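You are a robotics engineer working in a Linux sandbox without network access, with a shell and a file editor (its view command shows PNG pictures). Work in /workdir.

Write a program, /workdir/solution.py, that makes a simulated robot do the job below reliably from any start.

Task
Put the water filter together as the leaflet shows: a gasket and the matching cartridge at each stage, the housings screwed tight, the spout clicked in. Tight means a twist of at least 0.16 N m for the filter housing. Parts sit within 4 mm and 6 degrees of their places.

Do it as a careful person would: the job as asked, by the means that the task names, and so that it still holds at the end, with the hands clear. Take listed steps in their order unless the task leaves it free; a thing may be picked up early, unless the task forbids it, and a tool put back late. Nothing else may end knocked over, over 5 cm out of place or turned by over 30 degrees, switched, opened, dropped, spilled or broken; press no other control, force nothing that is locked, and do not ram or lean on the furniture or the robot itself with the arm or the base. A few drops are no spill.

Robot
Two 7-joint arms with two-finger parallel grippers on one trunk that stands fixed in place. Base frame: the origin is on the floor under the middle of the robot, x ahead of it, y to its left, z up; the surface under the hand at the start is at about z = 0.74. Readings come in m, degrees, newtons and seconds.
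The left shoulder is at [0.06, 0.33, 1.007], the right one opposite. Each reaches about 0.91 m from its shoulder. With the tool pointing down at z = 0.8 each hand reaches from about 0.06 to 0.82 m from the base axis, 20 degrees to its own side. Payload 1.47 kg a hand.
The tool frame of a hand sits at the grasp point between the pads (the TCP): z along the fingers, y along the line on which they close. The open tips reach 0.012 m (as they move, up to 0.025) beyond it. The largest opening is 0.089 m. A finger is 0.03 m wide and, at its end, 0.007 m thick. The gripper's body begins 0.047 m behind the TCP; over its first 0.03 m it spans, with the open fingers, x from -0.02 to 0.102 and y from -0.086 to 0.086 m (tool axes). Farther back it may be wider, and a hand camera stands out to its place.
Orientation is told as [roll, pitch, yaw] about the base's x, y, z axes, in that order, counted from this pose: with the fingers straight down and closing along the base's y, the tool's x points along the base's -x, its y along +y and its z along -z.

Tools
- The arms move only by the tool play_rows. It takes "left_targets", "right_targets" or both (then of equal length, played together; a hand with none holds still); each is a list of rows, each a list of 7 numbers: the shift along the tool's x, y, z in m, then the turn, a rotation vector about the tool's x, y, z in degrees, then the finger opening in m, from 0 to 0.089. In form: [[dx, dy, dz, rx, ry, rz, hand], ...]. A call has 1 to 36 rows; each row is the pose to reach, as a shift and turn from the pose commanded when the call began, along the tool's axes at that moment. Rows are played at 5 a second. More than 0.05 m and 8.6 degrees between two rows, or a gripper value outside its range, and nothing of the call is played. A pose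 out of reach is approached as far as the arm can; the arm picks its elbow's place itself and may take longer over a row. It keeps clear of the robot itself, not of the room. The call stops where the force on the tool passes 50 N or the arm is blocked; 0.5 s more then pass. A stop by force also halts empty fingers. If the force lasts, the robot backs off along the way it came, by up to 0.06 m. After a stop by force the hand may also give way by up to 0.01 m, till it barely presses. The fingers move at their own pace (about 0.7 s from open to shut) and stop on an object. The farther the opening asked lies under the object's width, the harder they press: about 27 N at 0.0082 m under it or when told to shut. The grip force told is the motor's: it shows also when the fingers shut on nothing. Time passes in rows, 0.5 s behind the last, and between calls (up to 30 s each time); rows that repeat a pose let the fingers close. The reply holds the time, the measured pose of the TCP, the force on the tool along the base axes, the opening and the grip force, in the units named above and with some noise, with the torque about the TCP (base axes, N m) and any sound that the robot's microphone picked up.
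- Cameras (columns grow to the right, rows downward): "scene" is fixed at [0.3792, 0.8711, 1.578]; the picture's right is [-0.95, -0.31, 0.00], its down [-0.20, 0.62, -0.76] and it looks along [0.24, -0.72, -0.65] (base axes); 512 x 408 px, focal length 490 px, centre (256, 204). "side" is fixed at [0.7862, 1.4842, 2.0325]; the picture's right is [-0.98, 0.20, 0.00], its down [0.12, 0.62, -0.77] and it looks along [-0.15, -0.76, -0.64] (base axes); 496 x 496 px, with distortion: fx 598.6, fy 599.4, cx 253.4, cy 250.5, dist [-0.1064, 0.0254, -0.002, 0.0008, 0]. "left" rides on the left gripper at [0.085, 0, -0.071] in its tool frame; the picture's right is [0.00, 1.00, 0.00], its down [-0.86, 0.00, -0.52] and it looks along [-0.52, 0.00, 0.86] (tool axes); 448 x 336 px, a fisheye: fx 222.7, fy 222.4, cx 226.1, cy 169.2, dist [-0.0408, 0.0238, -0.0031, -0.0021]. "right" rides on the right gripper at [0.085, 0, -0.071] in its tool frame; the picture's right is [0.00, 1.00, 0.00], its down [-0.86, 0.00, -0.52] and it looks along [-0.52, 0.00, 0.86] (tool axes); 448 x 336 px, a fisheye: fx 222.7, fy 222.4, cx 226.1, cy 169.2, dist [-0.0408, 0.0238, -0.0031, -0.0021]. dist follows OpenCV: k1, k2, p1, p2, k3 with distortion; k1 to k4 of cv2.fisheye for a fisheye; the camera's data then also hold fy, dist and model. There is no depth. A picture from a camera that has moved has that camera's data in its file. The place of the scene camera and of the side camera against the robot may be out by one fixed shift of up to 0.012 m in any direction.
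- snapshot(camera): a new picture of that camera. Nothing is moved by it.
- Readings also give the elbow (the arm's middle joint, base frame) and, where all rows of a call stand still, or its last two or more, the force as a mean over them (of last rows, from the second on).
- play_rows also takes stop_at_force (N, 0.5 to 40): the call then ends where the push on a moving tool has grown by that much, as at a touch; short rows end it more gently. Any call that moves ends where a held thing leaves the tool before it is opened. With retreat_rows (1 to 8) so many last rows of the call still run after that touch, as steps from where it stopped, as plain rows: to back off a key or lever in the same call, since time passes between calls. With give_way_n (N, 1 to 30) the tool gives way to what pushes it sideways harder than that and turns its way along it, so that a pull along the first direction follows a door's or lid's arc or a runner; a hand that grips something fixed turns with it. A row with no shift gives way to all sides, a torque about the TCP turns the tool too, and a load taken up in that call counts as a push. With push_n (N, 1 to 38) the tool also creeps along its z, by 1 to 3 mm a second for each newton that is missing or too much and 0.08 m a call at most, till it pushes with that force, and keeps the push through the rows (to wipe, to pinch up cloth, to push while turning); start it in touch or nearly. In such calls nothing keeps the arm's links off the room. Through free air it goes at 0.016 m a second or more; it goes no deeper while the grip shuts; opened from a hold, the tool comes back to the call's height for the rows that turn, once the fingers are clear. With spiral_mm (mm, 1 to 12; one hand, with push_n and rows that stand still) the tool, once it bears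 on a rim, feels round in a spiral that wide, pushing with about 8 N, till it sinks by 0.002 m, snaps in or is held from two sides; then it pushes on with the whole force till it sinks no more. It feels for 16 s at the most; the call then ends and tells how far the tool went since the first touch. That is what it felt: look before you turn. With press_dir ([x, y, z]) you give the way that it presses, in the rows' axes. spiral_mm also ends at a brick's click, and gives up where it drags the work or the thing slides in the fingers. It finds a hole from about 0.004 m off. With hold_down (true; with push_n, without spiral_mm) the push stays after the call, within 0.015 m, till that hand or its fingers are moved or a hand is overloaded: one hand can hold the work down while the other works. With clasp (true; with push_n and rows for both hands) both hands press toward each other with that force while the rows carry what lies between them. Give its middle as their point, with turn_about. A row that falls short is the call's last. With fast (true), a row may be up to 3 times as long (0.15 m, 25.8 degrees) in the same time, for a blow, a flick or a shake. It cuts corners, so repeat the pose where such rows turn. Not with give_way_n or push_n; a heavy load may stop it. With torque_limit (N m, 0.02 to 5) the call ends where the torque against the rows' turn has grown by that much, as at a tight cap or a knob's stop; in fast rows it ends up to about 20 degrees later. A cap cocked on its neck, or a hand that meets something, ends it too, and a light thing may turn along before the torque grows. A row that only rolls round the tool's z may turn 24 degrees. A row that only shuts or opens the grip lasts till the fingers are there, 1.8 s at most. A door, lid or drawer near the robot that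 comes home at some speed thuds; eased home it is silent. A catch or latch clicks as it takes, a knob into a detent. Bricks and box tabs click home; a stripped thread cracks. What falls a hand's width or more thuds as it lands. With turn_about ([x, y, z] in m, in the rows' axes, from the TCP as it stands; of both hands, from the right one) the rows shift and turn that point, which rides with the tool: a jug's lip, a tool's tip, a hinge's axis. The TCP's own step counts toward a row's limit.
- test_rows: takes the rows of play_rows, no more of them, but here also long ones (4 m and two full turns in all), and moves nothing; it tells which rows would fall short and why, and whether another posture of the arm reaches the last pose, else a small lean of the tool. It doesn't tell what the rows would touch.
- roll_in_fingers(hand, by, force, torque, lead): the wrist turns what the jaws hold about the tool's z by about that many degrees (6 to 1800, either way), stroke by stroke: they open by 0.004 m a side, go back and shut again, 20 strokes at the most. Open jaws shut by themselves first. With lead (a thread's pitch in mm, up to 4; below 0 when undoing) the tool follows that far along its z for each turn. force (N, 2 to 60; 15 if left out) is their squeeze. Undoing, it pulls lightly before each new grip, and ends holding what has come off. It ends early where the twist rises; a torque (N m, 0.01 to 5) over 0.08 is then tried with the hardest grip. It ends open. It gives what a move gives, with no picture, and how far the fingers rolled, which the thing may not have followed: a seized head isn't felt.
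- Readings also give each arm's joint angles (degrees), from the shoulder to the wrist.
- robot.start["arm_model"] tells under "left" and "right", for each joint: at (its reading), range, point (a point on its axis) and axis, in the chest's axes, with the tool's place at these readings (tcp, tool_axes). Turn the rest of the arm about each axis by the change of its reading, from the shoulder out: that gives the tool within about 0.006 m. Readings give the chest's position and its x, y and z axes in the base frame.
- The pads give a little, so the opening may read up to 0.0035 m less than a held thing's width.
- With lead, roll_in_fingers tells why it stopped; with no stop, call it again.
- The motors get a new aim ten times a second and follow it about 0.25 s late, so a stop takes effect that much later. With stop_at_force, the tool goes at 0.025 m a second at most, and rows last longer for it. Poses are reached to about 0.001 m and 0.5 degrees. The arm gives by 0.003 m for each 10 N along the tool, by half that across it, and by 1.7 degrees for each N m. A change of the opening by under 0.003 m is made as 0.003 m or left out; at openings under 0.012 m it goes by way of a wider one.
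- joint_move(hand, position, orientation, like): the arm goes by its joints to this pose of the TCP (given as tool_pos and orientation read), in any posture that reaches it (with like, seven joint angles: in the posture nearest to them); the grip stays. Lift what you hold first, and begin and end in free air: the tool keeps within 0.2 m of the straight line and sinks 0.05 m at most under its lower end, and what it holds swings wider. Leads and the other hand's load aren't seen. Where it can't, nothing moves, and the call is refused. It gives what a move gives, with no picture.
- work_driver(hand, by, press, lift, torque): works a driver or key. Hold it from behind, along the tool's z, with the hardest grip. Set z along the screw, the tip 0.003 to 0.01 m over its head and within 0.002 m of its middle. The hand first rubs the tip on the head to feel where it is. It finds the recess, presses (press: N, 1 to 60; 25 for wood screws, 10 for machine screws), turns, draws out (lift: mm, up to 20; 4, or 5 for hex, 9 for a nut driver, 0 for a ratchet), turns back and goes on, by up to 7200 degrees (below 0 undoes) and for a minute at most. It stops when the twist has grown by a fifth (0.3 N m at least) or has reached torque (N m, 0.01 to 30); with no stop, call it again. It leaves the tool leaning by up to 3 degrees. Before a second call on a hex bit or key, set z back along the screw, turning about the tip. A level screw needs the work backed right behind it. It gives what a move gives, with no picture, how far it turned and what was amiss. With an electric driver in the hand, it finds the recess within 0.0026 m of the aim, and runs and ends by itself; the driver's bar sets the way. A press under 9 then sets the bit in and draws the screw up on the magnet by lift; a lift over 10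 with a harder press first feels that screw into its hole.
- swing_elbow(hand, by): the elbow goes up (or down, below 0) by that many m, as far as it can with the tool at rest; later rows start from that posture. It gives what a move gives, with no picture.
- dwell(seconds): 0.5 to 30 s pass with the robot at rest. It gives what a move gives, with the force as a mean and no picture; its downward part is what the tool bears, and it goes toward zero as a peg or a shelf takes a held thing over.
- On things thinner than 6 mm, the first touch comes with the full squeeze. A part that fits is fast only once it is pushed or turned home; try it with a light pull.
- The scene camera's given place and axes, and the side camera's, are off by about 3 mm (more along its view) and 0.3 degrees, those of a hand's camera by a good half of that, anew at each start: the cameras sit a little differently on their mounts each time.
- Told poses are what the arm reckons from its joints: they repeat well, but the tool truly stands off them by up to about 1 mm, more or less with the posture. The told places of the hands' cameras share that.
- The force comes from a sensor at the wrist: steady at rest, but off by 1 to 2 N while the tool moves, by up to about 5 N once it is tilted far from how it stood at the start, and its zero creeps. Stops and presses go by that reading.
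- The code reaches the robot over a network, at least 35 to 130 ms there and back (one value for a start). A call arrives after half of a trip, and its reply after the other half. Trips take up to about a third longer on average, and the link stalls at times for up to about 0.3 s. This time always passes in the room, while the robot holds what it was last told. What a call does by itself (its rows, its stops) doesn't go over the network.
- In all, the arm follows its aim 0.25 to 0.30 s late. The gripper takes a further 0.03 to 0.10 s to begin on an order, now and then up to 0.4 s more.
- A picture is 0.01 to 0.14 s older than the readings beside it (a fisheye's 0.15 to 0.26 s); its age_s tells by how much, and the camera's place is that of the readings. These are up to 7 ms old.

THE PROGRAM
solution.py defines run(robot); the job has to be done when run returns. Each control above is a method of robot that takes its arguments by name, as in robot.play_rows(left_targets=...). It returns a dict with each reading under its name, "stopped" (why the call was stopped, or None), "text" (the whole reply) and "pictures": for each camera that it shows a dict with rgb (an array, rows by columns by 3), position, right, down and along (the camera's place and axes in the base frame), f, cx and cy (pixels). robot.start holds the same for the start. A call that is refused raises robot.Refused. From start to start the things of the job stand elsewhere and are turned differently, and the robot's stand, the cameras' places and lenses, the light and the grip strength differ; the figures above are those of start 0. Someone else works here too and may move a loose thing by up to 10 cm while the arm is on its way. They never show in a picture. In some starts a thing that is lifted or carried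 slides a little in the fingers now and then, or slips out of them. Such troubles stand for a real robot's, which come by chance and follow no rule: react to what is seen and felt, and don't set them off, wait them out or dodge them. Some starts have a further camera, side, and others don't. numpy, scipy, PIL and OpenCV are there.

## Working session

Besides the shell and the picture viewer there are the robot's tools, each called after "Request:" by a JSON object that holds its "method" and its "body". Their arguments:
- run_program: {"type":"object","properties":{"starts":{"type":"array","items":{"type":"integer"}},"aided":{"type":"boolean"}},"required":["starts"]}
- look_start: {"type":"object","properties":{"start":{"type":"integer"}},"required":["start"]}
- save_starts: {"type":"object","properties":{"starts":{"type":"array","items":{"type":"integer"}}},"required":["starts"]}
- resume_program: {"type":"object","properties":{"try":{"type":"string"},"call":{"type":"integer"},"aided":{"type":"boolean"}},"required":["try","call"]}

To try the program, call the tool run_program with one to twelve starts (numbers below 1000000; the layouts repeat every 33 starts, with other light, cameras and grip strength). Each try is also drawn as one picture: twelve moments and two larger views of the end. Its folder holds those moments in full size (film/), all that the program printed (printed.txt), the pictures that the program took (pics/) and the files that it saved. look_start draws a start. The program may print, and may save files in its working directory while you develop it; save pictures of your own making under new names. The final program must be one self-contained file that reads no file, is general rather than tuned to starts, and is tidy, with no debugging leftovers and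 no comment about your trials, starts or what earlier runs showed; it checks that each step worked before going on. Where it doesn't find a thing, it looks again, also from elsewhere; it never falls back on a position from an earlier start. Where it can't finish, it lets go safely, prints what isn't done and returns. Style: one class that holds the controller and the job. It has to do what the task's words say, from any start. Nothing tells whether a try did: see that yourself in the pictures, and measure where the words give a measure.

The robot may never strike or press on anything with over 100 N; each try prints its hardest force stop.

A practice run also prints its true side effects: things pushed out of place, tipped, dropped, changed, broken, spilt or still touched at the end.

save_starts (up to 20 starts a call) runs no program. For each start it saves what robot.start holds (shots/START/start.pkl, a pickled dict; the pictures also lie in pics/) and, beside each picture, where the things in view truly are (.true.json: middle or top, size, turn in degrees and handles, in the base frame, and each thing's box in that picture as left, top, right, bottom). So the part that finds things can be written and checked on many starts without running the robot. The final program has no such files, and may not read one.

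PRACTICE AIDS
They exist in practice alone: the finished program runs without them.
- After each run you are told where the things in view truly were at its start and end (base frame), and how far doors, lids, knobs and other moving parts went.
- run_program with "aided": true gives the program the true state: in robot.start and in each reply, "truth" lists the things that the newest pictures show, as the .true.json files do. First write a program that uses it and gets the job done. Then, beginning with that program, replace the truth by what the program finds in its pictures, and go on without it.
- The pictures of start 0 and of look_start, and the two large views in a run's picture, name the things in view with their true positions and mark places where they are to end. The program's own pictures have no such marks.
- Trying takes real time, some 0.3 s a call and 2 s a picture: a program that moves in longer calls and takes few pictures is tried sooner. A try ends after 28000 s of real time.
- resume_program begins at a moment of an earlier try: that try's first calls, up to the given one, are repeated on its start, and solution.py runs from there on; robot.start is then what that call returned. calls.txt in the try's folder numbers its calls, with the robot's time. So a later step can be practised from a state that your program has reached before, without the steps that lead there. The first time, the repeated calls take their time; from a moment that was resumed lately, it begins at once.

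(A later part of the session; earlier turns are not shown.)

```bash
cd /workdir; cat src/d_seeing.py
```

```text
    # ------------------------------------------------------------------ seeing

    def look(self, hand):
        picture = self.command("snapshot", camera=hand)["pictures"][hand]
        view = new_view(picture, self.pose(hand), self.gap(hand))
        remount(view, self.mounting[hand])
        return view

    def look_from(self, hand, p, frame):
        """The view from this pose in a list, which is empty if the hand can't get there."""
        self.park(other(hand))
        return [self.look(hand)] if self.travel(hand, self.drawn_in(hand, p, frame[:, 2]), frame) else []

    def look_at(self, hand, target, yaw, distance, steepness):
        """Looks at the target from `steepness` above the level, clear of the fingers."""
        frame = tool_frame(yaw, max(0.0, 70 - steepness))
        eye = target + distance * (np.sin(np.radians(steepness)) * UP - np.cos(np.radians(steepness)) * heading(yaw))
        return self.look_from(hand, eye - frame @ CAMERA_PLACE, frame)

    def occluders(self, part):
        return self.things(part) + [self.held(hand) for hand in HANDS if self.load[hand]]

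    def borne_out(self, part, views, others, searching=False):
        """Whether the views prove the part. More is asked in a search than in a look at where it should be."""
        if not views:
            return False
        if not searching:
            return score_of(part, views, others) > PROOF[part.kind][2]
        return (np.array(evidence(part, views, others)) > (0.15, *PROOF[part.kind][:2])).all()

    def known(self, kind):
        return [thing for thing in self.loose if thing.kind == kind]

    def forget(self, part):
        self.loose = [thing for thing in self.loose if thing is not part]

    def tray_under(self, p):
        return next((tray for tray in self.known("tray") if distance_to(tray, at_height(p, TABLE)) < 0.001), None)

    def floor_under(self, points):
        """The height of the table, or of the base or tray on it, under each point."""
        return TABLE + np.max([high * (plan < 0) for thing in (self.base, *self.known("tray"))
                               for plan, _, high in prisms_of(thing, *local_coordinates(thing, points))], 0)

    def rest(self, part):
        """Lets a ring, or a round part that seems about upright, come to rest on what is under it."""
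        tray, level = self.tray_under(part.foot), lean_of(part) < 6
        if level:
            part.foot, part.axes = at_height(middle(part), part.foot[2]), tray.axes if tray else np.eye(3)
        rim = part.foot + 0.9 * SIZE[part.kind][0] * heading(np.arange(0, 360, 5.0)) @ part.axes.T
        floor = self.floor_under(rim)
        if part.kind == "gasket":
            borne_all_round = min(np.roll(floor, start)[:len(rim) // 2].max() for start in range(len(rim)))
            part.foot[2] += (borne_all_round if level else floor.min()) - rim[:, 2].min()
        elif level:
            part.foot[2] = min((floor.min(), RIB_TOP if tray else BOSS_TOP), key=lambda z: abs(z - part.foot[2]))

    def locate(self, part, views):
        """Fits a resting thing to the views, and tells whether it is really there."""
        others, in_holder = self.occluders(part), part.kind == "spout" and lean_of(part) < 25
        if part.kind in ("base", "tray"):
            refine(part, views, (0.004, 0.004, 0, 0, 0, 2), (6, 3, 2, 2), others)
        elif in_holder and lean_of(part) < 6:
            refine(part, views, (0.002, 0.002, 0.0005, 1, 1, 3), (3, 2, 2), others)
        else:
            if len(views) > 1:
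                refine(part, views, (0.005, 0.005, 0.003, 4, 4, 6), others=others)
                self.rest(part)
            refine(part, views, (0.003, 0.003, 0.0002, 0, 0, 3 * (lean_of(part) > 45)), others=others)
        return self.borne_out(part, views, others, searching=len(views) > 1 and not in_holder)

    def crowds(self, part):
        """Whether the thing would lie where another one is, on the table's edge or in the leaflet."""
        if part.kind == "tray":
            return any(distance_to(thing, part.foot) < 0.05 for thing in (self.base, *self.known("tray")))
        spheres, centre = part_spheres(part), middle(part)
        if not TABLE_FRONT + 0.027 < centre[0] < LEAFLET_FOOT - 0.014 or spheres[:, 0].max() > LEAFLET_FOOT + 0.004:
            return True
        return any(np.linalg.norm(middle(thing) - centre) < 0.02
                   or (distance_to(thing, spheres[:, :3]) - spheres[:, 3]).min() < -0.004
                   for thing in self.things() if thing.kind != "tray")

    def candidates(self, kind, scans):
        """Where a thing of this kind may be, each with the views that show the place."""
        if kind == "spout":
            for tray, (views, low, high) in product(self.known("tray"), scans):
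                if (low < tray.foot[:2]).all() and (tray.foot[:2] < high).all():
                    for foot, lean in ((SPOUT_HOLDER, 2), (SPOUT_HOLDER + [0.004, 0, 0.016], 16)):
                        yield moved(new_part(kind, foot, turn([0, -1, 0], lean)), pose_of(tray)), views
        found = [(score, part, views) for views, low, high in scans for score, part in guesses(kind, views, low, high)]
        tried = []
        for _, part, views in sorted(found, key=lambda entry: -entry[0])[:150]:
            is_new = all(np.linalg.norm(middle(part) - p) > 0.008 for p in tried)
            if is_new and len(tried) < 12 and not self.crowds(part):
                tried.append(middle(part))
                yield part, views

    def take_stock(self, scans):
        """Checks the known things against the scans, and looks in them for the missing ones."""
        for thing, (views, low, high) in product(list(self.loose), scans):
            if (low < thing.foot[:2]).all() and (thing.foot[:2] < high).all() and not self.locate(thing, views):
                self.forget(thing)
        for kind in COUNT:
            for part, views in self.candidates(kind, scans) if self.missing(kind) else ():
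                if self.locate(part, views) and not self.crowds(part):
                    if kind == "housing" and lean_of(part) > 45 and has_cap_at_foot(part, views):
                        part = new_part(kind, along(part, SIZE[kind][1]), part.axes * [1, -1, -1])
                        self.locate(part, views)
                    self.loose.append(part)
                if not self.missing(kind):
                    break

    def missing(self, kind):
        accounted_for = self.loose + self.fitted + [load for load in self.load.values() if load]
        return COUNT[kind] - sum(thing.kind == kind for thing in accounted_for)

    def scan(self, offset, yaws=(15, 55, 95), distance=0.34):
        """Views of one part of the table from several sides, and the corners of that part."""
        y = self.table_middle + offset
        hand = "left" if y > 0 else "right"
        centre = np.array([0.70 if offset else 0.62, y, 0.77])
        views = [view for yaw in yaws for view in self.look_at(hand, centre, side_of(hand) * yaw, distance, 62)]
        if len(views) < 2:
            raise RuntimeError("the table can't be looked over")
        return views, np.array([TABLE_FRONT + 0.02, y - 0.2]), np.array([LEAFLET_FOOT + 0.02, y + 0.2])

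    def search(self, kind, near):
        """Looks over the table, first round `near`, till all things of this kind are found."""
        offsets = sorted((-0.35, 0, 0.35), key=lambda offset: abs(self.table_middle + offset - near[1]))
        for manner, offset in product(({}, {"yaws": (0, 35, 75, 120), "distance": 0.3}), offsets):
            if self.missing(kind):
                self.take_stock([self.scan(offset, **manner)])
        if not self.known(kind):
            raise RuntimeError(f"no {kind} is to be found")

    def find_base(self, hand):
        side = side_of(hand)
        for y, yaw in ((0.1, 0), (0.2, -20), (0.0, 20)):
            views = self.look_from(hand, np.array([0.48, side * y, 1.03]), tool_frame(side * yaw, 12))
            bases = [new_part("base", *pose_of(self.base))] if self.base else []
            bases += [base for _, base in guesses("base", views, (0.5, -0.25), (0.8, 0.25))[:5]] if views else []
            others = self.occluders(self.base)
            for base in bases:
                refine(base, views, (0.01, 0.01, 0, 0, 0, 3), (8, 5, 3, 2), others)
            bases = [base for base in bases if self.borne_out(base, views, others, searching=True)]
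            if bases:
                self.base = max(bases, key=lambda base: score_of(base, views, others))
                return views
        raise RuntimeError("the filter's base is not to be found")

    def check_base(self, hand):
        """Fits the base anew to what this hand sees of it, which also takes out most of the arm's own error."""
        views = [self.look(hand)]
        if evidence(self.base, views, self.occluders(self.base))[0] > 0.2 and not self.locate(self.base, views):
            self.find_base(hand)
            raise RuntimeError("the base is not where it was")
        return views

    def fit_load(self, hand, views, slides, swings, play):
        """The best fit of the load to the views, among these slides and swings in the fingers, and its score."""
        (p, frame), others = self.pose(hand), self.things()
        pads, across = p + 0.012 * frame[:, 2], frame[:, 1]
        parts = [moved(self.load[hand], (pads + swung @ (p - pads - slide * UP), swung @ frame))
                 for slide, swung in product(slides, [turn(across, swing) for swing in swings])]
        sideways = unit(np.cross(across, parts[0].axes[:, 2]))
        part = best_fit(parts, views, (0.0025, 0.0007, play, 0.7, 2.5, 0.5), others,
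                        np.c_[sideways, across, np.cross(sideways, across)])
        return moved(part, inverse((p, frame))), score_of(part, views, others)

    def load_has_shifted(self, hand, views):
        """Whether the load has plainly slid or swung in the fingers; if so, it is known anew."""
        score = self.fit_load(hand, views, [0], [0], 0.001)[1]
        if score < PROOF[self.load[hand].kind][2] + 0.1:
            load, better = self.fit_load(hand, views, np.arange(-0.006, 0.031, 0.006), range(-40, 41, 5), 0.003)
            if better > max(score + 0.25, PROOF[load.kind][2]):
                self.load[hand] = load
                return True
        return False

    def inspect_load(self, hand):
        """Finds how the load really sits in the fingers. Tells whether that is about as it was.

        The fingers hide the spout, and the palm a part that is held by its side: the other hand looks at those too.
        """
        load, views = self.load[hand], [self.look(hand)]
        if load.kind == "spout" or angle_between(load.axes[:, 2], -UP) > 35:
            for view in self.look_at(other(hand), middle(self.held(hand)), 58 * side_of(hand), 0.32, 30):
                mask_gripper(view, self.pose(hand), self.gap(hand))
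                views.append(view)
            self.park(other(hand))
        shifted = load.kind != "gasket" and self.load_has_shifted(hand, views)
        if load.kind == "gasket":
            fitted, score = self.fit_load(hand, views, (0, 0.005, -0.005), (0, -6, 6, -14, 14), 0.003)
        elif len(views) > 1:
            fitted, score = self.fit_load(hand, views, (0, -0.006, 0.006, -0.012, 0.012), (0, -3, 3, -7, 7), 0.003)
        else:
            fitted, score = self.fit_load(hand, views, [0], [0], 0.0005)
        if score > PROOF[load.kind][2]:
            self.load[hand] = fitted
        return not shifted

    def calibrate(self, hand):
        """Finds the base, and how the camera really sits on the hand, by turning the hand over the base."""
        views = self.find_base(hand)
        self.table_middle = self.base.foot[1]
        side = side_of(hand)
        p = np.array([self.base.foot[0] - 0.025, self.table_middle + side * 0.05, 0.925])
        frames = [tool_frame(bearing(p - SHOULDER[hand]) + 180 + side * twist) for twist in range(160, -161, -80)]
        views += self.look_from(hand, p, frames[0])
        views += [self.look(hand) for frame in frames[1:] if self.swing_to(hand, p, frame)]
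        spread = (0.01, 0.01, 0.0007, 0.2, 0.2, 3)
        self.mounting[hand] += refine(self.base, views, spread, (8, 5, 3, 2, 2), camera_spread=1)
        self.base = new_part("base", at_height(self.base.foot, TABLE), turn(UP, bearing(self.base.axes[:, 0])))
        if len(views) < 4 or not self.borne_out(self.base, views, (), searching=True):
            raise RuntimeError(f"the {hand} camera doesn't agree with its hand")

    def read_labels(self):
        """The cartridge that each stage takes, by the coloured marks on the base's front, or else as on the leaflet."""
        marks = np.array([[self.on_base(stage + y, z, -BASE_HALF[0]) for y in (0.029, 0.033) for z in (0.756, 0.76)]
                          for stage in STAGES])
        for hand, yaw in (("left", 0), ("left", -20), ("right", 15)):
            for view in self.look_at(hand, marks.mean((0, 1)), yaw, 0.22, 40):
                pixels = project(view, marks)
                light, blue = (sample(image, pixels).mean(1) for image in (view.rgb.max(-1), view.maps["blue"]))
                darkest = np.argmin(light + 255 * (blue == blue.max()))
                if blue.max() > 0.5 and light[darkest] < 0.6 * light.max():
                    return [{darkest: "carbon", blue.argmax(): "mineral"}.get(i, "sediment") for i in range(3)]
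        return CARTRIDGES

    def survey(self):
        scans = []
        for hand, offset in (("right", -0.35), ("left", 0.35)):
            self.calibrate(hand)
            scans.append(self.scan(offset))
        self.take_stock(scans)
        self.cartridges = self.read_labels()
```

```bash
cd /workdir; cat src/e_handling.py
```

```text
    # ------------------------------------------------------------------ choosing grips

    def effort(self, hand, p, frame, rise, kind, ignore):
        """How awkward it is to stand at this pose, to rise from it and to back off; infinite if it can't be done."""
        crosswise, twist = self.crosswise(hand, p, frame[:, 2]), self.twist(hand, p, frame)
        if crosswise > 0.75 or not self.reaches(hand, p + rise * UP, frame) or not self.reaches(hand, p, frame):
            return np.inf
        ways = [0 * UP, rise / 2 * UP, rise * UP, -0.03 * frame[:, 2], -0.06 * frame[:, 2]]
        room = self.clearance([(p + way, frame) for way in ways], gripper_spheres(OPENINGS[kind][0]), ignore).min()
        if room < 0.0015:
            return np.inf
        return (2500 * max(0.0, 0.012 - room) + 25 * crosswise ** 2
                + 0.02 * abs(twist - self.twist_now(hand)) + 0.3 * max(0.0, abs(twist - 180) - 160))

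    def grip(self, part, drop, spin, lean):
        """The pose of the tool in the part's frame, with the fingertips clear of what the part rests on."""
        frame = tool_frame(spin, lean)
        point = np.array([-0.012 * (part.kind == "spout" and abs(lean) < 45), 0, SIZE[part.kind][1] - drop])
        p, axes = chained(pose_of(part), (point, frame))
        half = OPENINGS[part.kind][0] / 2 + 0.007
        sweep = np.outer((1, -1), np.linspace(0.02, half, 8)).ravel()
        tips = p + lattice(np.linspace(-0.015, 0.015, 10), sweep, [0.012], 0)[:, :3] @ axes.T
        height = p[2] - self.floor_under(tips).max() - 0.001 - abs(axes[2, :2]) @ [0.015, half]
        depth = tip_reach(OPENINGS[part.kind][2]) - height / max(-axes[2, 2], 0.1)
        return point - np.clip(depth, 0, 0.022) * frame[:, 2], frame

    def placements(self, hand, load, berth, steepest):
        """The poses of the tool that put this load at the berth, the handiest first."""
        rise, found = berth.hover - berth.foot[2], []
        if angle_between(load.axes[:, 2], -UP) <= steepest:
            for spin in berth.spins:
                p, frame = chained((berth.foot, self.base.axes @ turn(UP, spin)), inverse(pose_of(load)))
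                found.append((self.effort(hand, p, frame, rise, load.kind, berth.support), (p, frame)))
        return handiest(found)

    def lift_for(self, part):
        """How far a part has to rise to be clear of what it stands on or in."""
        on_base = distance_to(self.base, at_height(part.foot, BASE_TOP)) < 0.001
        return max(0.06 if part.kind == "spout" else 0.02, (HEIGHTS[part.kind][0] - part.foot[2]) * on_base)

    def grip_effort(self, hand, part, grip):
        """How awkward it is to take the part with this grip; a ring also has to lie well between the pads."""
        p, frame = chained(pose_of(part), grip)
        shallowness = max(0.0, (middle(part) - p) @ frame[:, 2]) * (part.kind == "gasket")
        return (self.effort(hand, p, frame, self.lift_for(part), part.kind, part) + 2000 * shallowness
                + 40 * abs(frame[2, 1]) + 30 * np.linalg.norm(p - SHOULDER[hand]))

    def plans(self, part, berth, steepest):
        """The hands and grips that take the part to the berth, if there is one, the handiest first."""
        on_ribs = part.kind == "gasket" and abs(part.foot[2] - RIB_TOP) < 0.002 and lean_of(part) < 1
        found = []
        for drop, lean, spins in HOLDS[part.kind]:
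            uphill = {spin: part.axes[2] @ tool_frame(spin, lean) for spin in ((0, 180) if on_ribs else spins)}
            grips = [self.grip(part, drop, spin, lean) for spin, (_, closing, fingers) in uphill.items()
                     if abs(lean) <= steepest and fingers < -0.68 and abs(closing) < 0.3]
            for hand in HANDS:
                picks = [(self.grip_effort(hand, part, grip) + 0.4 * abs(lean), grip) for grip in grips]
                for effort, grip in sorted(picks, key=lambda entry: entry[0])[:2]:
                    load = new_part(part.kind, *inverse(grip))
                    if effort < np.inf and (not berth or self.placements(hand, load, berth, steepest)):
                        found.append((effort, (hand, grip)))
        return handiest(found)

    def berth(self, kind, y, any_way_round=False):
        """The place on the base that a part is carried to."""
        hover, z = HEIGHTS[kind]
        return SimpleNamespace(kind=kind, y=y, foot=self.on_base(y, BOSS_TOP if kind == "gasket" else z), hover=hover,
                               spins=ALL_ROUND if any_way_round or kind != "spout" else [0], support=self.base)

    def free_spots(self, kind):
        """Places on the table in front of the base where there is room for a part, and both hands can reach it."""
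        spots = [np.array([TABLE_FRONT + 0.085, y, TABLE]) for y in (0, -0.08, 0.08, -0.15, 0.15, -0.22, 0.22)]
        return [SimpleNamespace(kind=kind, foot=p, hover=TABLE + 0.025, spins=ALL_ROUND, support=None) for p in spots
                if min(distance_to(thing, p + 0.01 * UP) for thing in self.things()) > 0.05]

    def stands(self, kind):
        """Places where a part can stand while the hand takes a new hold."""
        return [self.berth(kind, SOCKET, any_way_round=True)] if kind == "spout" else self.free_spots(kind)

    # ------------------------------------------------------------------ taking and carrying

    def approach(self, hand, part, grip, back):
        """Stands `back` behind the grip and looks at the part once more. Tells whether the hand got there."""
        p, frame = chained(pose_of(part), grip)
        views = self.look_from(hand, p - back * frame[:, 2], frame)
        if views and not self.locate(part, views):
            self.forget(part)
            raise RuntimeError(f"the {part.kind} is not where it was")
        return bool(views)

    def close_on(self, hand, kind, p, frame):
        """Puts the open fingers round a part, and shuts them."""
        _, shut, width = OPENINGS[kind]
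        self.settle(hand, p - 0.035 * frame[:, 2], frame)
        if self.shift(hand, 0.035 * frame[:, 2], step=0.005, rest=1, stop_at_force=6)["stopped"]:
            raise RuntimeError(f"the fingers met something on their way to the {kind}")
        self.set_fingers(hand, shut, rest=4)
        too_stiff = kind == "gasket" and self.readings[hand + "_finger_force"] > 8
        if not self.grips(hand) or abs(self.gap(hand) - width) > 0.005 or too_stiff:
            self.set_fingers(hand, OPENINGS[kind][0])
            raise RuntimeError(f"the fingers missed the {kind}")

    def is_round_boss(self, part, y):
        """Whether this is a ring that lies round the boss of that stage, or hangs on it."""
        return part.kind == "gasket" and np.linalg.norm((part.foot - self.on_base(y, TABLE))[:2]) < 0.017

    def fetch(self, berth):
        """Picks up a part for the berth, with a grip that serves there or else at a stand. Gives the hand."""
        kind = berth.kind
        if self.missing(kind):
            self.search(kind, self.last_seen)
        parts = sorted((part for part in self.known(kind) if not any(self.is_round_boss(part, y) for y in STAGES)),
                       key=lambda part: (lean_of(part) > 45, np.linalg.norm(part.foot - berth.foot)))
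        goals = [(berth, 26)] + [(stand, 110) for stand in self.stands(kind)[:2]] + [(None, 110)]
        for (goal, steepest), part in product(goals, parts):
            self.last_seen = part.foot
            for hand, grip in self.plans(part, goal, steepest)[:5]:
                self.opening[hand] = OPENINGS[kind][0]
                near = all(self.approach(hand, part, grip, back) for back in (0.13, 0.06))
                if near and self.arm_can(hand, [chained(pose_of(part), grip)]):
                    self.forget(part)
                    self.close_on(hand, kind, *chained(pose_of(part), grip))
                    self.load[hand] = new_part(kind, *inverse(grip))
                    self.shift(hand, self.lift_for(part) * UP, step=0.01)
                    return hand
        self.loose = [thing for thing in self.loose if thing.kind != kind]
        raise RuntimeError(f"there is no way to take the {kind}")

    def upright_at(self, hand, foot, frame=None):
        """The pose of the tool, near `frame`, at which its load stands upright with its foot at this place."""
        frame = self.aim[hand][1] if frame is None else frame
        frame = turn_between(frame @ self.load[hand].axes[:, 2], UP) @ frame
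        return foot - frame @ self.load[hand].foot, frame

    def prove_hold(self, hand, berth):
        """Touches the table with the load to learn how far it has slid, and looks how it leans.

        Tells whether the hold is good enough to go on with.
        """
        spots = sorted(self.free_spots(berth.kind), key=lambda spot: abs(spot.foot[1] - berth.foot[1]))
        for spot, (_, frame) in product(spots[:3], self.placements(hand, self.load[hand], berth, 32)[:3]):
            if self.travel(hand, *self.upright_at(hand, spot.foot + 0.028 * UP, frame)):
                slide = self.touch(hand, TABLE)
                self.shift(hand, 0.02 * UP, step=0.01, rest=2)
                return self.inspect_load(hand) and slide < 0.006
        return False

    def hover(self, hand, berth, steepest=32):
        """Holds the load right over its berth. Tells whether this hold allows that."""
        for _, frame in self.placements(hand, self.load[hand], berth, steepest)[:4]:
            if self.travel(hand, *self.upright_at(hand, at_height(berth.foot, berth.hover), frame)):
                self.glide(hand, rest=1)
                views = self.check_base(hand)
                if berth.kind == "spout":
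                    self.inspect_load(hand)
                elif berth.kind != "gasket" and self.load_has_shifted(hand, views):
                    return False
                self.settle(hand, *self.upright_at(hand, self.on_base(berth.y, berth.hover)))
                return True
        return False

    def touch(self, hand, level):
        """Lowers the load onto a surface at this height. Gives how much lower it hangs than was thought."""
        slide = self.lower(hand, level - 0.014) - level
        self.load[hand].foot = self.load[hand].foot - slide * self.pose(hand)[1][2]
        return slide

    def lower(self, hand, z, step=0.002, force=4):
        """Lowers the load till its foot is at this height or it touches. Gives the height of its foot."""
        self.shift(hand, (z - self.held(hand).foot[2]) * UP, step=step, rest=1, stop_at_force=force)
        return self.held(hand).foot[2]

    def let_go(self, hand):
        """Opens the fingers and draws them off the part. Gives the part."""
        part, self.load[hand] = self.held(hand), None
        self.last_seen = part.foot
        self.set_fingers(hand, OPENINGS[part.kind][0], rest=3)
        self.withdraw(hand)
        return part

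    def withdraw(self, hand, back=0.06):
        p, frame = self.aim[hand]
        self.glide(hand, self.drawn_in(hand, p - back * frame[:, 2], frame[:, 2]), step=0.012, rest=1)

    def set_down(self, hand):
        """Stands the load on a free spot of the table, or the spout loosely in its socket."""
        load = self.load[hand]
        for stand in self.stands(load.kind):
            if load.kind == "spout":
                if self.hover(hand, stand, 115):
                    self.find_socket(hand)
                    self.loose.append(self.let_go(hand))
                    return
            elif any(self.travel(hand, p + 0.025 * UP, frame)
                     for p, frame in self.placements(hand, load, stand, 115)[:3]):
                self.glide(hand, rest=1)
                self.inspect_load(hand)
                self.glide(hand, *self.upright_at(hand, stand.foot + 0.015 * UP), rest=1)
                self.lower(hand, TABLE - 0.015)
                self.loose.append(new_part(load.kind, at_height(self.let_go(hand).foot, TABLE)))
                return
        self.lay_down(hand)

    def lay_down(self, hand):
        """Puts the load on a free spot of the table as it hangs, with its top towards the robot if it lies."""
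        load, frame = self.load[hand], self.aim[hand][1]
        if lean_of(self.held(hand)) > 45:
            frame = turn(UP, 180 - bearing(frame @ load.axes[:, 2])) @ frame
        spheres = part_spheres(moved(load, (0 * UP, frame)))
        lowest = at_height(spheres.mean(0), (spheres[:, 2] - spheres[:, 3]).min())
        for spot in self.free_spots(load.kind):
            if self.travel(hand, spot.foot + 0.025 * UP - lowest, frame):
                self.lower(hand, self.held(hand).foot[2] - 0.035)
                self.loose.append(self.let_go(hand))
                return
        raise RuntimeError("there is no place to put the part down")

    def bring(self, berth):
        """Gets a part to hover over the berth, taking a new hold on the way if need be. Gives the hand."""
        for _ in range(4):
            hand = next((hand for hand in HANDS if self.load[hand]), None) or self.fetch(berth)
            if (berth.kind in ("gasket", "spout") or self.prove_hold(hand, berth)) and self.hover(hand, berth):
                return hand
            self.set_down(hand)
        raise RuntimeError(f"the {berth.kind} can't be brought to its place")
```

```bash
cd /workdir; cat src/f_job.py; cat dev/dbg3.py
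```

```text
    # ------------------------------------------------------------------ the job

    def seen_at(self, kind, y, views):
        """The part that the views show in or on this place of the base; None if they show none.

        One view doesn't tell the height of a tall part, which then is the one that was felt.
        """
        seat, others = self.seat(kind, y), self.things()
        parts, spread = [seat], (0.002, 0.002, 0.0005, 1, 1, 1)
        if kind == "gasket" or len(views) > 1:
            parts.append(new_part(kind, seat.foot + 0.006 * UP, seat.axes))
            spread = (0.003, 0.003, 0.004, 5, 5, 1)
        if kind == "gasket":
            parts += [new_part(kind, seat.foot + 0.008 * UP + off * heading(yaw), turn(heading(yaw + 90), 18))
                      for off, yaw in product((0.002, 0.007, 0.012), np.arange(0, 360, 45.0))]
        part = best_fit(parts, views, spread, others)
        return part if self.borne_out(part, views, others) else None

    def sits(self, part, y):
        off = middle(part) - middle(self.seat(part.kind, y))
        is_fast = part.kind != "spout" or "snap" in self.heard
        return is_fast and max(np.hypot(*off[:2]), abs(off[2])) < 0.004 and lean_of(part) < 6

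    def nearer_hand(self, y):
        return "left" if self.on_base(y, TABLE)[1] > 0 else "right"

    def fit(self, kind, y, put_in):
        """Brings a part to its place and puts it in, unless one that was lost from sight is there already."""
        part = None
        self.loose = [thing for thing in self.loose if not self.is_round_boss(thing, y)]
        if self.missing(kind):
            hand, target = self.nearer_hand(y), middle(self.seat(kind, y))
            views = [view for yaw in (-30, 30) for view in self.look_at(hand, target, yaw, 0.25, 55)]
            part = self.seen_at(kind, y, views)
        if not part:
            hand = self.bring(self.berth(kind, y))
            put_in(hand, y)
            self.let_go(hand)
            part = self.seen_at(kind, y, [self.look(hand)])
        if part and kind == "gasket" and not self.sits(part, y):
            part = self.ease_down(part, y)
        if not part or not self.sits(part, y):
            self.loose += [part] if part and kind != "gasket" else []
            raise RuntimeError(f"the {kind} is not seen to sit in its place")
        self.fitted.append(moved(self.seat(kind, y), inverse(pose_of(self.base))))

    def lower_tips(self, hand, z, step):
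        """Lowers the load till the fingertips are at this height."""
        spheres, (p, frame) = gripper_spheres(self.gap(hand)), self.pose(hand)
        tips = p[2] + (spheres[:, :3] @ frame[2] - spheres[:, 3]).min()
        self.lower(hand, self.held(hand).foot[2] - (tips - z), step)

    def put_gasket_in(self, hand, y):
        """The ring is carried squeezed to an oval; it is round again once it is down over the spigot."""
        self.lower_tips(hand, BOSS_TOP + 0.003, 0.005)
        self.glide(hand, rest=2)
        if self.gap(hand) < 0.05:
            raise RuntimeError("the gasket isn't round")
        self.inspect_load(hand)
        self.settle(hand, *self.upright_at(hand, self.on_base(y, self.held(hand).foot[2])))
        self.lower_tips(hand, BASE_TOP + 0.002, 0.002)

    def ease_down(self, ring, y):
        """Nudges the low side of a ring that hangs on its boss inwards and presses it down. Gives the ring as it is."""
        def tips_at(p, z, gap):
            return at_height(p, z + tip_reach(gap))

        hand, low = self.nearer_hand(y), unit(at_height(ring.axes[:, 2], 0))
        wide, snug, narrow = 0.066, 0.0575, 0.047
        frame = min((tool_frame(bearing(low) + spin) for spin in (90, -90)),
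                    key=lambda frame: abs(self.twist(hand, ring.foot, frame) - 180))
        self.opening[hand] = wide
        if not self.look_from(hand, tips_at(ring.foot, 0.83, wide), frame):
            raise RuntimeError("the gasket is out of reach")
        self.check_base(hand)
        boss = self.on_base(y, TABLE)
        self.glide(hand, tips_at(ring.foot, BASE_TOP + 0.002, snug), step=0.005, stop_at_force=4)
        self.opening[hand] = snug
        self.glide(hand, tips_at(boss - 0.0025 * low, BASE_TOP + 0.002, snug), step=0.002, rest=2)
        self.opening[hand] = wide - 0.002
        self.glide(hand, tips_at(boss, BASE_TOP + 0.002, snug), rest=1)
        self.shift(hand, 0.025 * UP, step=0.01)
        self.set_fingers(hand, narrow)
        self.glide(hand, tips_at(boss, BASE_TOP + 0.004, narrow), step=0.003, stop_at_force=4)
        self.withdraw(hand, 0.03)
        self.opening[hand] = OPENINGS["gasket"][0]
        self.withdraw(hand, 0.03)
        return self.seen_at("gasket", y, [self.look(hand)])

    def sink(self, hand, z, margin):
        """Lowers the load to its seat at this height; where it bears on a rim just above, it feels for the way in."""
        self.lower(hand, z + 0.025, step=0.005)
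        if z + margin < self.lower(hand, z - 0.008) < z + 0.022:
            self.glide(hand, rest=4, push_n=8, spiral_mm=4, press_dir=self.down(hand))
        if self.held(hand).foot[2] > z + margin:
            raise RuntimeError(f"the {self.load[hand].kind} doesn't go down to its seat")

    def put_cartridge_in(self, hand, _):
        self.sink(hand, BOSS_TOP, 0.007)

    def put_housing_on(self, hand, _):
        self.sink(hand, HEIGHTS["housing"][1], 0.0022)

    def find_socket(self, hand):
        """Touches the socket's rim with the spout, then tries places round its middle till the stem goes in.

        The stem's place is well known along the line on which the fingers close, and less well across it.
        """
        closing = unit(at_height(self.aim[hand][1][:, 1], 0))
        across, over = np.cross(UP, closing), self.on_base(SOCKET, SOCKET_TOP + 0.006)
        self.settle(hand, *self.upright_at(hand, at_height(over + 0.008 * closing, HEIGHTS["spout"][0])))
        self.touch(hand, SOCKET_TOP)
        for i, j in sorted(product(range(-4, 5), (0, 1, -1)), key=lambda place: np.hypot(place[0], 1.5 * place[1])):
            self.shift(hand, (over[2] - self.held(hand).foot[2]) * UP)
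            self.settle(hand, *self.upright_at(hand, over + 0.0018 * (i * across + j * closing)))
            if self.lower(hand, SOCKET_TOP - 0.008, force=8) < SOCKET_TOP - 0.006:
                self.lower(hand, SOCKET_TOP - 0.02)
                return
        raise RuntimeError("the spout doesn't go into its socket")

    def put_spout_in(self, hand, _):
        self.find_socket(hand)
        self.heard = ""
        for _ in range(3):
            if "snap" not in self.heard:
                self.glide(hand, rest=5, push_n=19, press_dir=self.down(hand))
        self.shift(hand, ARM_GIVE * self.readings[hand + "_wrist_force"][2] * UP, step=0.004)
        if "snap" not in self.heard:
            raise RuntimeError("the spout doesn't click in")

    def fit_gasket(self, stage):
        self.fit("gasket", STAGES[stage], self.put_gasket_in)

    def fit_cartridge(self, stage):
        self.fit(self.cartridges[stage], STAGES[stage], self.put_cartridge_in)

    def fit_housing(self, stage):
        self.fit("housing", STAGES[stage], self.put_housing_on)

    def fit_spout(self):
        self.fit("spout", SOCKET, self.put_spout_in)

    def screw_housing(self, stage):
        y, z = STAGES[stage], HEIGHTS["housing"][1] + SIZE["housing"][1] - 0.012
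        hand = self.nearer_hand(y)
        frame = tool_frame(bearing(self.on_base(y, z) - SHOULDER[hand]) + 270)
        self.park(other(hand))
        self.opening[hand] = OPENINGS["housing"][0]
        if not self.travel(hand, self.on_base(y, z + 0.05), frame):
            raise RuntimeError("the housing is out of reach")
        self.check_base(hand)
        self.close_on(hand, "housing", self.on_base(y, z), frame)
        reply = self.command("roll_in_fingers", hand=hand, by=1800, force=20, torque=TIGHT_TORQUE, lead=THREAD_PITCH)
        self.aim[hand], self.opening[hand] = self.pose(hand), OPENINGS["housing"][0]
        self.withdraw(hand)
        self.rolled[y] += abs(reply["fingers rolled"])
        if "torque asked for" not in (reply["stopped"] or "") or self.rolled[y] < 0.75 * THREAD_ANGLE:
            raise RuntimeError("the housing isn't screwed down")

    def recover(self):
        """Takes the hands up and away from whatever went wrong."""
        for hand in HANDS:
            if self.load[hand]:
                if self.held(hand).foot[2] < HEIGHTS[self.load[hand].kind][0] - 0.002:
                    self.shift(hand, self.lift_for(self.held(hand)) * UP, step=0.01)
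            elif self.aim[hand][0][2] < 1.0:
                if self.grips(hand):
                    self.set_fingers(hand, min(WIDE_OPEN, self.gap(hand) + 0.018))
                self.withdraw(hand, 0.08)

    def attempt(self, step, *arguments):
        """Runs a step till it works, within reason. Tells whether it did."""
        for tries in range(8):
            try:
                if tries:
                    self.recover()
                step(*arguments)
                return True
            except (RuntimeError, ValueError, self.robot.Refused) as trouble:
                print(f"Trouble: {trouble}.")
        return False

    def clear_hands(self, put_away):
        for hand in HANDS:
            if self.load[hand]:
                put_away(hand)
            self.park(hand)

    def steps(self):
        stages = list(enumerate(("left", "middle", "right")))
        return [("find the parts", self.survey),
                *[(f"seat the {name} gasket", self.fit_gasket, i) for i, name in stages[::-1]],
                *[(f"seat the {name} cartridge", self.fit_cartridge, i) for i, name in stages[::-1]],
                *[(f"{verb} the {name} housing", step, i) for i, name in stages
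                  for verb, step in (("put on", self.fit_housing), ("tighten", self.screw_housing))],
                ("click the spout in", self.fit_spout)]

    def assemble(self):
        steps = self.steps()
        while steps and self.attempt(*steps[0][1:]):
            steps.pop(0)
        if not any(self.attempt(self.clear_hands, put_away) for put_away in (self.set_down, self.lay_down)):
            steps.append(("take the hands clear",))
        left_over = ", ".join(step[0] for step in steps)
        print(f"Not done: {left_over}." if steps else "The water filter is put together.")


import pickle, builtins, time, traceback, re
def log(*a):
    with open('log.txt','a') as f: builtins.print(*a,file=f)
np.set_printoptions(precision=1,suppress=True,linewidth=200)
def mm(v): return '['+' '.join('%.1f'%(1000*x) for x in np.atleast_1d(v))+']'
def print(*a): log('!!',*a); builtins.print(*a)
class Dbg(FilterAssembler):
    def __init__(s,robot):
        super().__init__(robot); s.views=[]; s.tag=''; s.truth=[]; s.ncall=0; s.tv=0; s.states={}; s.nc=0
    def t(s): return '%d/%d'%(s.readings['time_s'],s.ncall)
    def squeeze(s,h): return s.readings[h+'_finger_force']
    def J(s,h): return 'J'+str([int(j) for j in s.joints(h)])
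    def command(s,name,**k):
        r=super().command(name,**k); s.ncall+=1
        if name=='snapshot':
            s.truth=r.get('truth') or []; h=k['camera']
            p=dict(r['pictures'][h]); p['rgb']=cv2.imencode('.png',p['rgb'])[1]
            s.views.append(dict(tag=s.tag,hand=h,pic=p,pose=s.pose(h),gap=s.gap(h),truth=s.truth,mount=s.mounting[h].copy(),load=s.load[h] and vars(s.load[h]).copy(),oload=s.load[other(h)] and vars(s.held(other(h))).copy(),opose=s.pose(other(h)),ogap=s.gap(other(h)),things=[vars(t).copy() for t in s.things()],t=s.t()))
        heard=[l for l in r['text'].split('\n') if l.startswith('heard')]
        if heard: log('  ',s.t(),name,heard)
        if r['stopped'] and 'changed by as much' not in r['stopped']: log('  ',s.t(),name,'STOP',r['stopped'][:160])
        if name=='roll_in_fingers': log('  ',s.t(),'rolled',r['fingers rolled'],r['strokes'],mm(s.pose(k['hand'])[0]))
        if 'spiral_mm' in k: log('  ',s.t(),'FEEL')
        return r
    def err(s,part):
        T=[t for t in s.truth if part.kind in t['name']]
        if not T: return 'tilt %.1f'%lean_of(part)
        c=middle(part)
        if part.kind=='spout': c=c-0.028*part.axes[:,0]
        t=min(T,key=lambda t:np.linalg.norm(np.array(t['centre'])-c)); e=c-t['centre']
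        if part.kind in('base','tray'): e[2]=0
        return 'err %s tilt %.1f/%s'%(mm(e),lean_of(part),t['tilt'])+(' yaw %.1f/%s'%(bearing(part.axes[:,0]),t['yaw']+90) if part.kind in('base','tray','spout') else '')
    def borne_out(s,part,views,others,**k):
        ok=super().borne_out(part,views,others,**k)
        if views:
            ev=evidence(part,views,others)
            if ok or len(views)<3 or ev[1]>0.25: log('    ','v%d'%(len(s.views)-1),part.kind,'OK' if ok else 'NO',len(views),'ev %.2f %.2f %.2f'%ev,'sc %.2f'%(ev[1]+ev[2]/2),mm(middle(part)),s.err(part))
        return ok
    def arm_can(s,hand,poses):
        ok=super().arm_can(hand,poses); s.ncall+=1; s.nc+=not ok
        return ok
    def travel(s,hand,p,frame,**k):
        s.nc=0; ok=super().travel(hand,p,frame,**k)
        if not ok or s.nc: log('  ',s.t(),'travel ok' if ok else 'TRAVEL FAILED',hand,mm(p),frame[:,2],'tw %d lag %.1f cannot %d'%(s.twist(hand,p,frame),s.lag(hand),s.nc),s.J(hand))
        return ok
    def straighten(s,hand):
        a=s.J(hand); super().straighten(hand); log('  ',s.t(),'STRAIGHTEN',hand,a,s.J(hand))
    def attempt(s,step,*a):
        s.tag=step.__name__+str(a); log(s.t(),s.tag,'cpu %d'%time.process_time())
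        s.states[s.ncall]=pickle.dumps({k:v for k,v in vars(s).items() if k not in('robot','views','states','readings','truth')})
        return super().attempt(step,*a)
    def close_on(s,hand,kind,p,frame):
        try: super().close_on(hand,kind,p,frame)
        finally: log('  ',s.t(),'grip',hand,kind,'lean %d twist %d'%(angle_between(frame[:,2],-UP),s.twist(hand,p,frame)),'gap',s.gap(hand),s.squeeze(hand),'miss',mm(s.pose(hand)[0]-p),'Fz',s.readings[hand+'_wrist_force'][2])
    def lower(s,hand,z,*a,**k):
        r=super().lower(hand,z,*a,**k); log('  ',s.t(),'lower to',mm(z),'got',mm(s.held(hand).foot),'F',s.readings[hand+'_wrist_force'],'gap',s.gap(hand),s.squeeze(hand),'lean %d twist %d'%(angle_between(s.aim[hand][1][:,2],-UP),s.twist_now(hand))); return r
    def inspect_load(s,hand):
        a=s.load[hand]; r=super().inspect_load(hand); b=s.load[hand]
        log('     in hand change',r,mm(b.foot-a.foot),np.degrees(Rotation.from_matrix(b.axes@a.axes.T).as_rotvec())); return r
    def fit_load(s,hand,view,slides,swings,play):
        l,sc=super().fit_load(hand,view,slides,swings,play); p=moved(l,s.pose(hand)); log('       fit_load v%d'%(len(s.views)-1),len(slides),len(swings),'score %.2f'%sc,s.err(p)); return l,sc
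    def set_down(s,hand):
        log('  ',s.t(),'SET DOWN'); return super().set_down(hand)
    def scan(s,*a,**k):
        log('  ',s.t(),'scan',a,k); return super().scan(*a,**k)
def go(s,f):
    t0=time.time()
    try: f()
    except Exception: log(traceback.format_exc()); builtins.print('CRASHED')
    finally: log(s.t(),'real %d'%(time.time()-t0)); pickle.dump(s.views,open('views.pkl','wb')); pickle.dump(s.states,open('states.pkl','wb'))
def run(robot):
    s=Dbg(robot); go(s,s.assemble)
```

```bash
cd /workdir; cut -c1-260 runs/031_start178/log.txt
```

```text
0/0 survey() cpu 0
     v0 base OK 1 ev 0.98 0.98 0.98 sc 1.47 [643.5 -11.1 740.0] err [-1.5 0.9 0.0] tilt 0.0/0 yaw -0.5/0.0
     v0 base OK 1 ev 0.98 0.98 0.98 sc 1.47 [643.5 -11.2 740.0] err [-1.5 0.8 0.0] tilt 0.0/0 yaw -0.5/0.0
     v0 base OK 1 ev 0.98 0.98 0.98 sc 1.47 [643.4 -11.1 740.0] err [-1.6 0.9 0.0] tilt 0.0/0 yaw -0.5/0.0
     v0 base OK 1 ev 0.98 0.98 0.98 sc 1.47 [643.4 -11.1 740.0] err [-1.6 0.9 0.0] tilt 0.0/0 yaw -0.4/0.0
     v0 base OK 1 ev 0.98 0.62 0.57 sc 0.91 [643.3 -51.5 740.0] err [-1.7 -39.5 0.0] tilt 0.0/0 yaw -0.5/0.0
     v5 base OK 6 ev 0.98 1.00 0.99 sc 1.49 [644.6 -11.2 740.0] err [-0.4 0.8 0.0] tilt 0.0/0 yaw -0.2/0.0
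   32/19 scan (-0.35,) {}
     v9 base OK 1 ev 0.98 0.98 0.97 sc 1.47 [644.3 -12.8 740.0] err [-0.7 -0.8 0.0] tilt 0.0/0 yaw -0.3/0.0
     v9 base OK 1 ev 0.98 0.98 0.97 sc 1.47 [644.3 -12.8 740.0] err [-0.7 -0.8 0.0] tilt 0.0/0 yaw -0.3/0.0
     v9 base OK 1 ev 0.98 0.98 0.97 sc 1.47 [644.3 -12.8 740.0] err [-0.7 -0.8 0.0] tilt 0.0/0 yaw -0.4/0.0
     v9 base OK 1 ev 0.98 0.98 0.97 sc 1.47 [644.3 -12.8 740.0] err [-0.7 -0.8 0.0] tilt 0.0/0 yaw -0.2/0.0
     v9 base OK 1 ev 0.98 0.65 0.65 sc 0.98 [644.4 5.6 740.0] err [-0.6 17.6 0.0] tilt 0.0/0 yaw -0.3/0.0
     v9 base OK 1 ev 0.98 0.98 0.97 sc 1.47 [644.3 -12.6 740.0] err [-0.7 -0.6 0.0] tilt 0.0/0 yaw -0.2/0.0
     v14 base OK 6 ev 0.98 0.98 0.96 sc 1.46 [644.1 -13.6 740.0] err [-0.9 -1.6 0.0] tilt 0.0/0 yaw -0.1/0.0
   72/47 scan (0.35,) {}
     v17 tray OK 3 ev 0.99 0.79 0.80 sc 1.19 [704.0 314.2 740.0] err [-1.0 -1.8 0.0] tilt 0.0/0 yaw -0.3/0.0
     v17 tray OK 3 ev 0.99 0.61 0.49 sc 0.85 [707.8 -327.2 740.0] err [2.8 -643.2 0.0] tilt 0.0/0 yaw -0.8/0.0
     v17 housing OK 3 ev 0.99 0.55 0.37 sc 0.73 [692.4 -430.5 772.1] err [0.4 1.5 -0.9] tilt 90.3/90
     v17 housing OK 3 ev 0.99 0.75 0.48 sc 0.99 [737.7 -328.7 804.5] err [0.7 1.3 0.5] tilt 0.0/0
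     v17 housing OK 3 ev 0.98 0.68 0.48 sc 0.92 [723.6 -229.9 774.2] err [-2.4 1.1 1.2] tilt 90.3/90
     v17 housing OK 3 ev 0.98 0.68 0.40 sc 0.88 [726.1 -229.8 772.8] err [0.1 1.2 -0.2] tilt 90.1/90
     v17 gasket OK 3 ev 0.99 0.77 0.99 sc 1.27 [662.9 402.7 755.0] err [-0.1 -1.3 -0.0] tilt 0.0/0
     v17 gasket OK 3 ev 0.99 0.79 0.99 sc 1.28 [662.5 314.5 755.0] err [-0.5 -1.5 -0.0] tilt 0.0/0
     v17 gasket OK 3 ev 0.99 0.80 0.99 sc 1.30 [662.2 227.1 755.0] err [-0.8 -0.9 -0.0] tilt 0.0/0
     v17 sediment OK 3 ev 0.99 0.93 0.76 sc 1.31 [733.2 281.3 791.5] err [-0.8 -1.7 0.5] tilt 0.0/0
     v17 carbon OK 3 ev 0.99 0.87 0.72 sc 1.23 [745.7 226.4 791.5] err [-1.3 -1.6 0.5] tilt 0.0/0
     v17 mineral OK 3 ev 0.99 0.86 0.87 sc 1.30 [746.5 401.8 791.5] err [-0.5 -2.2 0.5] tilt 0.0/0
     v17 spout OK 3 ev 0.99 0.53 0.32 sc 0.69 [656.3 -282.6 836.7] err [0.3 1.9 -1.1] tilt 1.8/2 yaw -1.0/-1.0
86/59 fit_gasket(2,) cpu 4
     v19 gasket OK 1 ev 0.99 0.86 0.99 sc 1.35 [662.6 226.8 755.0] err [-0.4 -1.2 -0.0] tilt 0.0/0
     v20 gasket OK 1 ev 0.99 0.87 0.99 sc 1.36 [661.8 226.7 755.0] err [-1.2 -1.3 0.0] tilt 0.0/0
   95/69 grip left gasket lean 4 twist 9 gap 0.0332 2.1 miss [-0.3 -0.3 1.2] Fz 2.7
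!! Trouble: the gasket slipped out of the fingers.
     v22 gasket NO 2 ev 0.66 0.26 0.00 sc 0.26 [643.7 -72.2 779.8] err [140.7 45.8 37.8] tilt 15.0/180
   116/82 scan (0,) {}
     v25 gasket OK 3 ev 0.99 0.99 0.97 sc 1.47 [502.3 -116.4 742.0] err [-0.7 1.6 -0.0] tilt 0.0/180
     v26 gasket OK 1 ev 0.99 0.97 0.99 sc 1.46 [503.0 -117.6 742.0] err [-0.0 0.4 -0.0] tilt 0.0/180
     v27 gasket OK 1 ev 0.99 0.99 0.99 sc 1.48 [502.6 -117.4 742.0] err [-0.4 0.6 -0.0] tilt 0.0/180
   135/102 grip right gasket lean 0 twist 229 gap 0.0336 3.0 miss [-2.2 1.7 4.4] Fz 10.4
   136/103 play_rows STOP stopped in row 3 (right hand): the held thing left the tool; the commanded pose is now the measured one
!! Trouble: the gasket slipped out of the fingers.
     v29 gasket NO 2 ev 0.66 0.28 0.00 sc 0.28 [644.0 -71.2 779.5] err [139.0 46.8 37.5] tilt 14.7/180
   145/111 scan (0,) {}
     v32 gasket OK 3 ev 0.99 0.98 0.97 sc 1.47 [504.7 -116.2 742.0] err [-0.3 1.8 -0.0] tilt 0.0/180
     v33 gasket OK 1 ev 0.99 0.98 0.99 sc 1.48 [504.7 -117.0 742.0] err [-0.3 1.0 0.0] tilt 0.0/180
     v34 gasket OK 1 ev 0.99 0.99 0.99 sc 1.48 [505.1 -117.6 742.0] err [0.1 0.4 0.0] tilt 0.0/180
   166/133 grip right gasket lean 0 twist 229 gap 0.0332 2.6 miss [0.2 1.5 4.5] Fz 9.7
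!! Trouble: the gasket slipped out of the fingers.
     v36 gasket NO 2 ev 0.99 0.22 0.00 sc 0.22 [645.0 -70.3 791.7] tilt 21.4
   177/142 scan (0,) {}
     v39 gasket OK 3 ev 0.99 0.98 0.97 sc 1.47 [504.0 -116.5 742.0] tilt 0.0
     v40 gasket OK 1 ev 0.99 0.98 0.99 sc 1.48 [504.5 -117.3 742.0] tilt 0.0
     v41 gasket OK 1 ev 0.99 0.97 0.99 sc 1.47 [504.7 -117.1 742.0] tilt 0.0
   197/164 play_rows STOP stopped in row 1 (right hand): the force on the tool passed its limit at 50 N (the readings are from after the stop); the commanded pose is now the measured one
   197/164 grip right gasket lean 0 twist 229 gap 0.032 0.4 miss [0.9 0.0 4.5] Fz 1.3
!! Trouble: the right arm was stopped: stopped in row 1 (right hand): the force on the tool passed its limit at 50 N (the readings are from after the stop); the commanded pose is now the measured one.
     v43 gasket NO 2 ev 0.70 0.21 0.00 sc 0.21 [646.6 -72.5 778.6] err [142.6 45.5 36.6] tilt 1.7/180
   204/171 scan (0,) {}
     v46 gasket OK 3 ev 0.99 0.98 0.97 sc 1.46 [503.6 -116.3 742.0] err [-0.4 1.7 -0.0] tilt 0.0/180
     v47 gasket OK 1 ev 0.99 0.98 0.99 sc 1.48 [504.3 -117.5 742.0] err [0.3 0.5 0.0] tilt 0.0/180
     v48 gasket OK 1 ev 0.99 0.97 0.99 sc 1.47 [503.6 -117.1 742.0] err [-0.4 0.9 0.0] tilt 0.0/180
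   225/193 grip right gasket lean 0 twist 229 gap 0.0328 2.4 miss [0.3 1.1 4.5] Fz 8.8
!! Trouble: the gasket slipped out of the fingers.
     v50 gasket NO 2 ev 0.64 0.27 0.00 sc 0.27 [643.7 -71.4 779.5] err [139.7 47.6 37.5] tilt 14.6/180
   236/202 scan (0,) {}
     v53 gasket OK 3 ev 0.99 0.98 0.96 sc 1.47 [503.4 -116.7 742.0] err [-0.6 2.3 0.0] tilt 0.0/180
     v54 gasket OK 1 ev 0.99 0.99 0.99 sc 1.48 [504.7 -117.5 742.0] err [0.7 1.5 0.0] tilt 0.0/180
     v55 gasket OK 1 ev 0.99 0.99 0.99 sc 1.48 [504.1 -117.6 742.0] err [0.1 1.4 0.0] tilt 0.0/180
   253/221 grip right gasket lean 0 twist 229 gap 0.0336 3.5 miss [-0.4 2.4 4.3] Fz 9.9
   254/222 play_rows STOP stopped in row 3 (right hand): the held thing left the tool; the commanded pose is now the measured one
!! Trouble: the gasket slipped out of the fingers.
     v57 gasket NO 2 ev 0.63 0.30 0.00 sc 0.30 [643.5 -71.3 779.6] err [137.5 47.7 37.6] tilt 14.4/180
   263/230 scan (0,) {}
     v60 gasket OK 3 ev 0.99 0.99 0.97 sc 1.47 [505.3 -117.3 742.0] err [-0.7 1.7 -0.0] tilt 0.0/180
     v61 gasket OK 1 ev 0.99 0.98 0.99 sc 1.48 [505.9 -118.3 742.0] err [-0.1 0.7 -0.0] tilt 0.0/180
     v62 gasket OK 1 ev 0.99 0.99 0.99 sc 1.48 [505.6 -117.9 742.0] err [-0.4 1.1 -0.0] tilt 0.0/180
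   284/252 grip right gasket lean 0 twist 229 gap 0.0336 2.8 miss [0.8 0.7 4.4] Fz 8.4
   285/253 play_rows STOP stopped in row 3 (right hand): the held thing left the tool; the commanded pose is now the measured one
!! Trouble: the gasket slipped out of the fingers.
     v64 gasket NO 2 ev 0.66 0.26 0.00 sc 0.26 [644.3 -71.1 779.4] err [139.3 47.9 37.4] tilt 14.1/180
   295/261 scan (0,) {}
     v67 gasket OK 3 ev 0.99 0.97 0.95 sc 1.45 [504.7 -116.6 742.0] err [-0.3 2.4 0.0] tilt 0.0/180
     v68 gasket OK 1 ev 0.99 0.97 0.99 sc 1.46 [505.4 -117.8 742.0] err [0.4 1.2 0.0] tilt 0.0/180
     v69 gasket OK 1 ev 0.99 0.99 0.99 sc 1.48 [505.4 -118.1 742.0] err [0.4 0.9 0.0] tilt 0.0/180
   312/280 grip right gasket lean 0 twist 229 gap 0.0328 2.0 miss [0.2 1.7 4.6] Fz 8.7
!! Trouble: the gasket slipped out of the fingers.
315/282 clear_hands(<bound method Dbg.set_down of <<run_path>.Dbg object at 0x7f1a9f4512b0>>,) cpu 15
!! Not done: seat the right gasket, seat the middle gasket, seat the left gasket, seat the right cartridge, seat the middle cartridge, seat the left cartridge, put on the left housing, tighten the left housing, put on the middle housing, tighten the middle hou
318/284 real 352
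```

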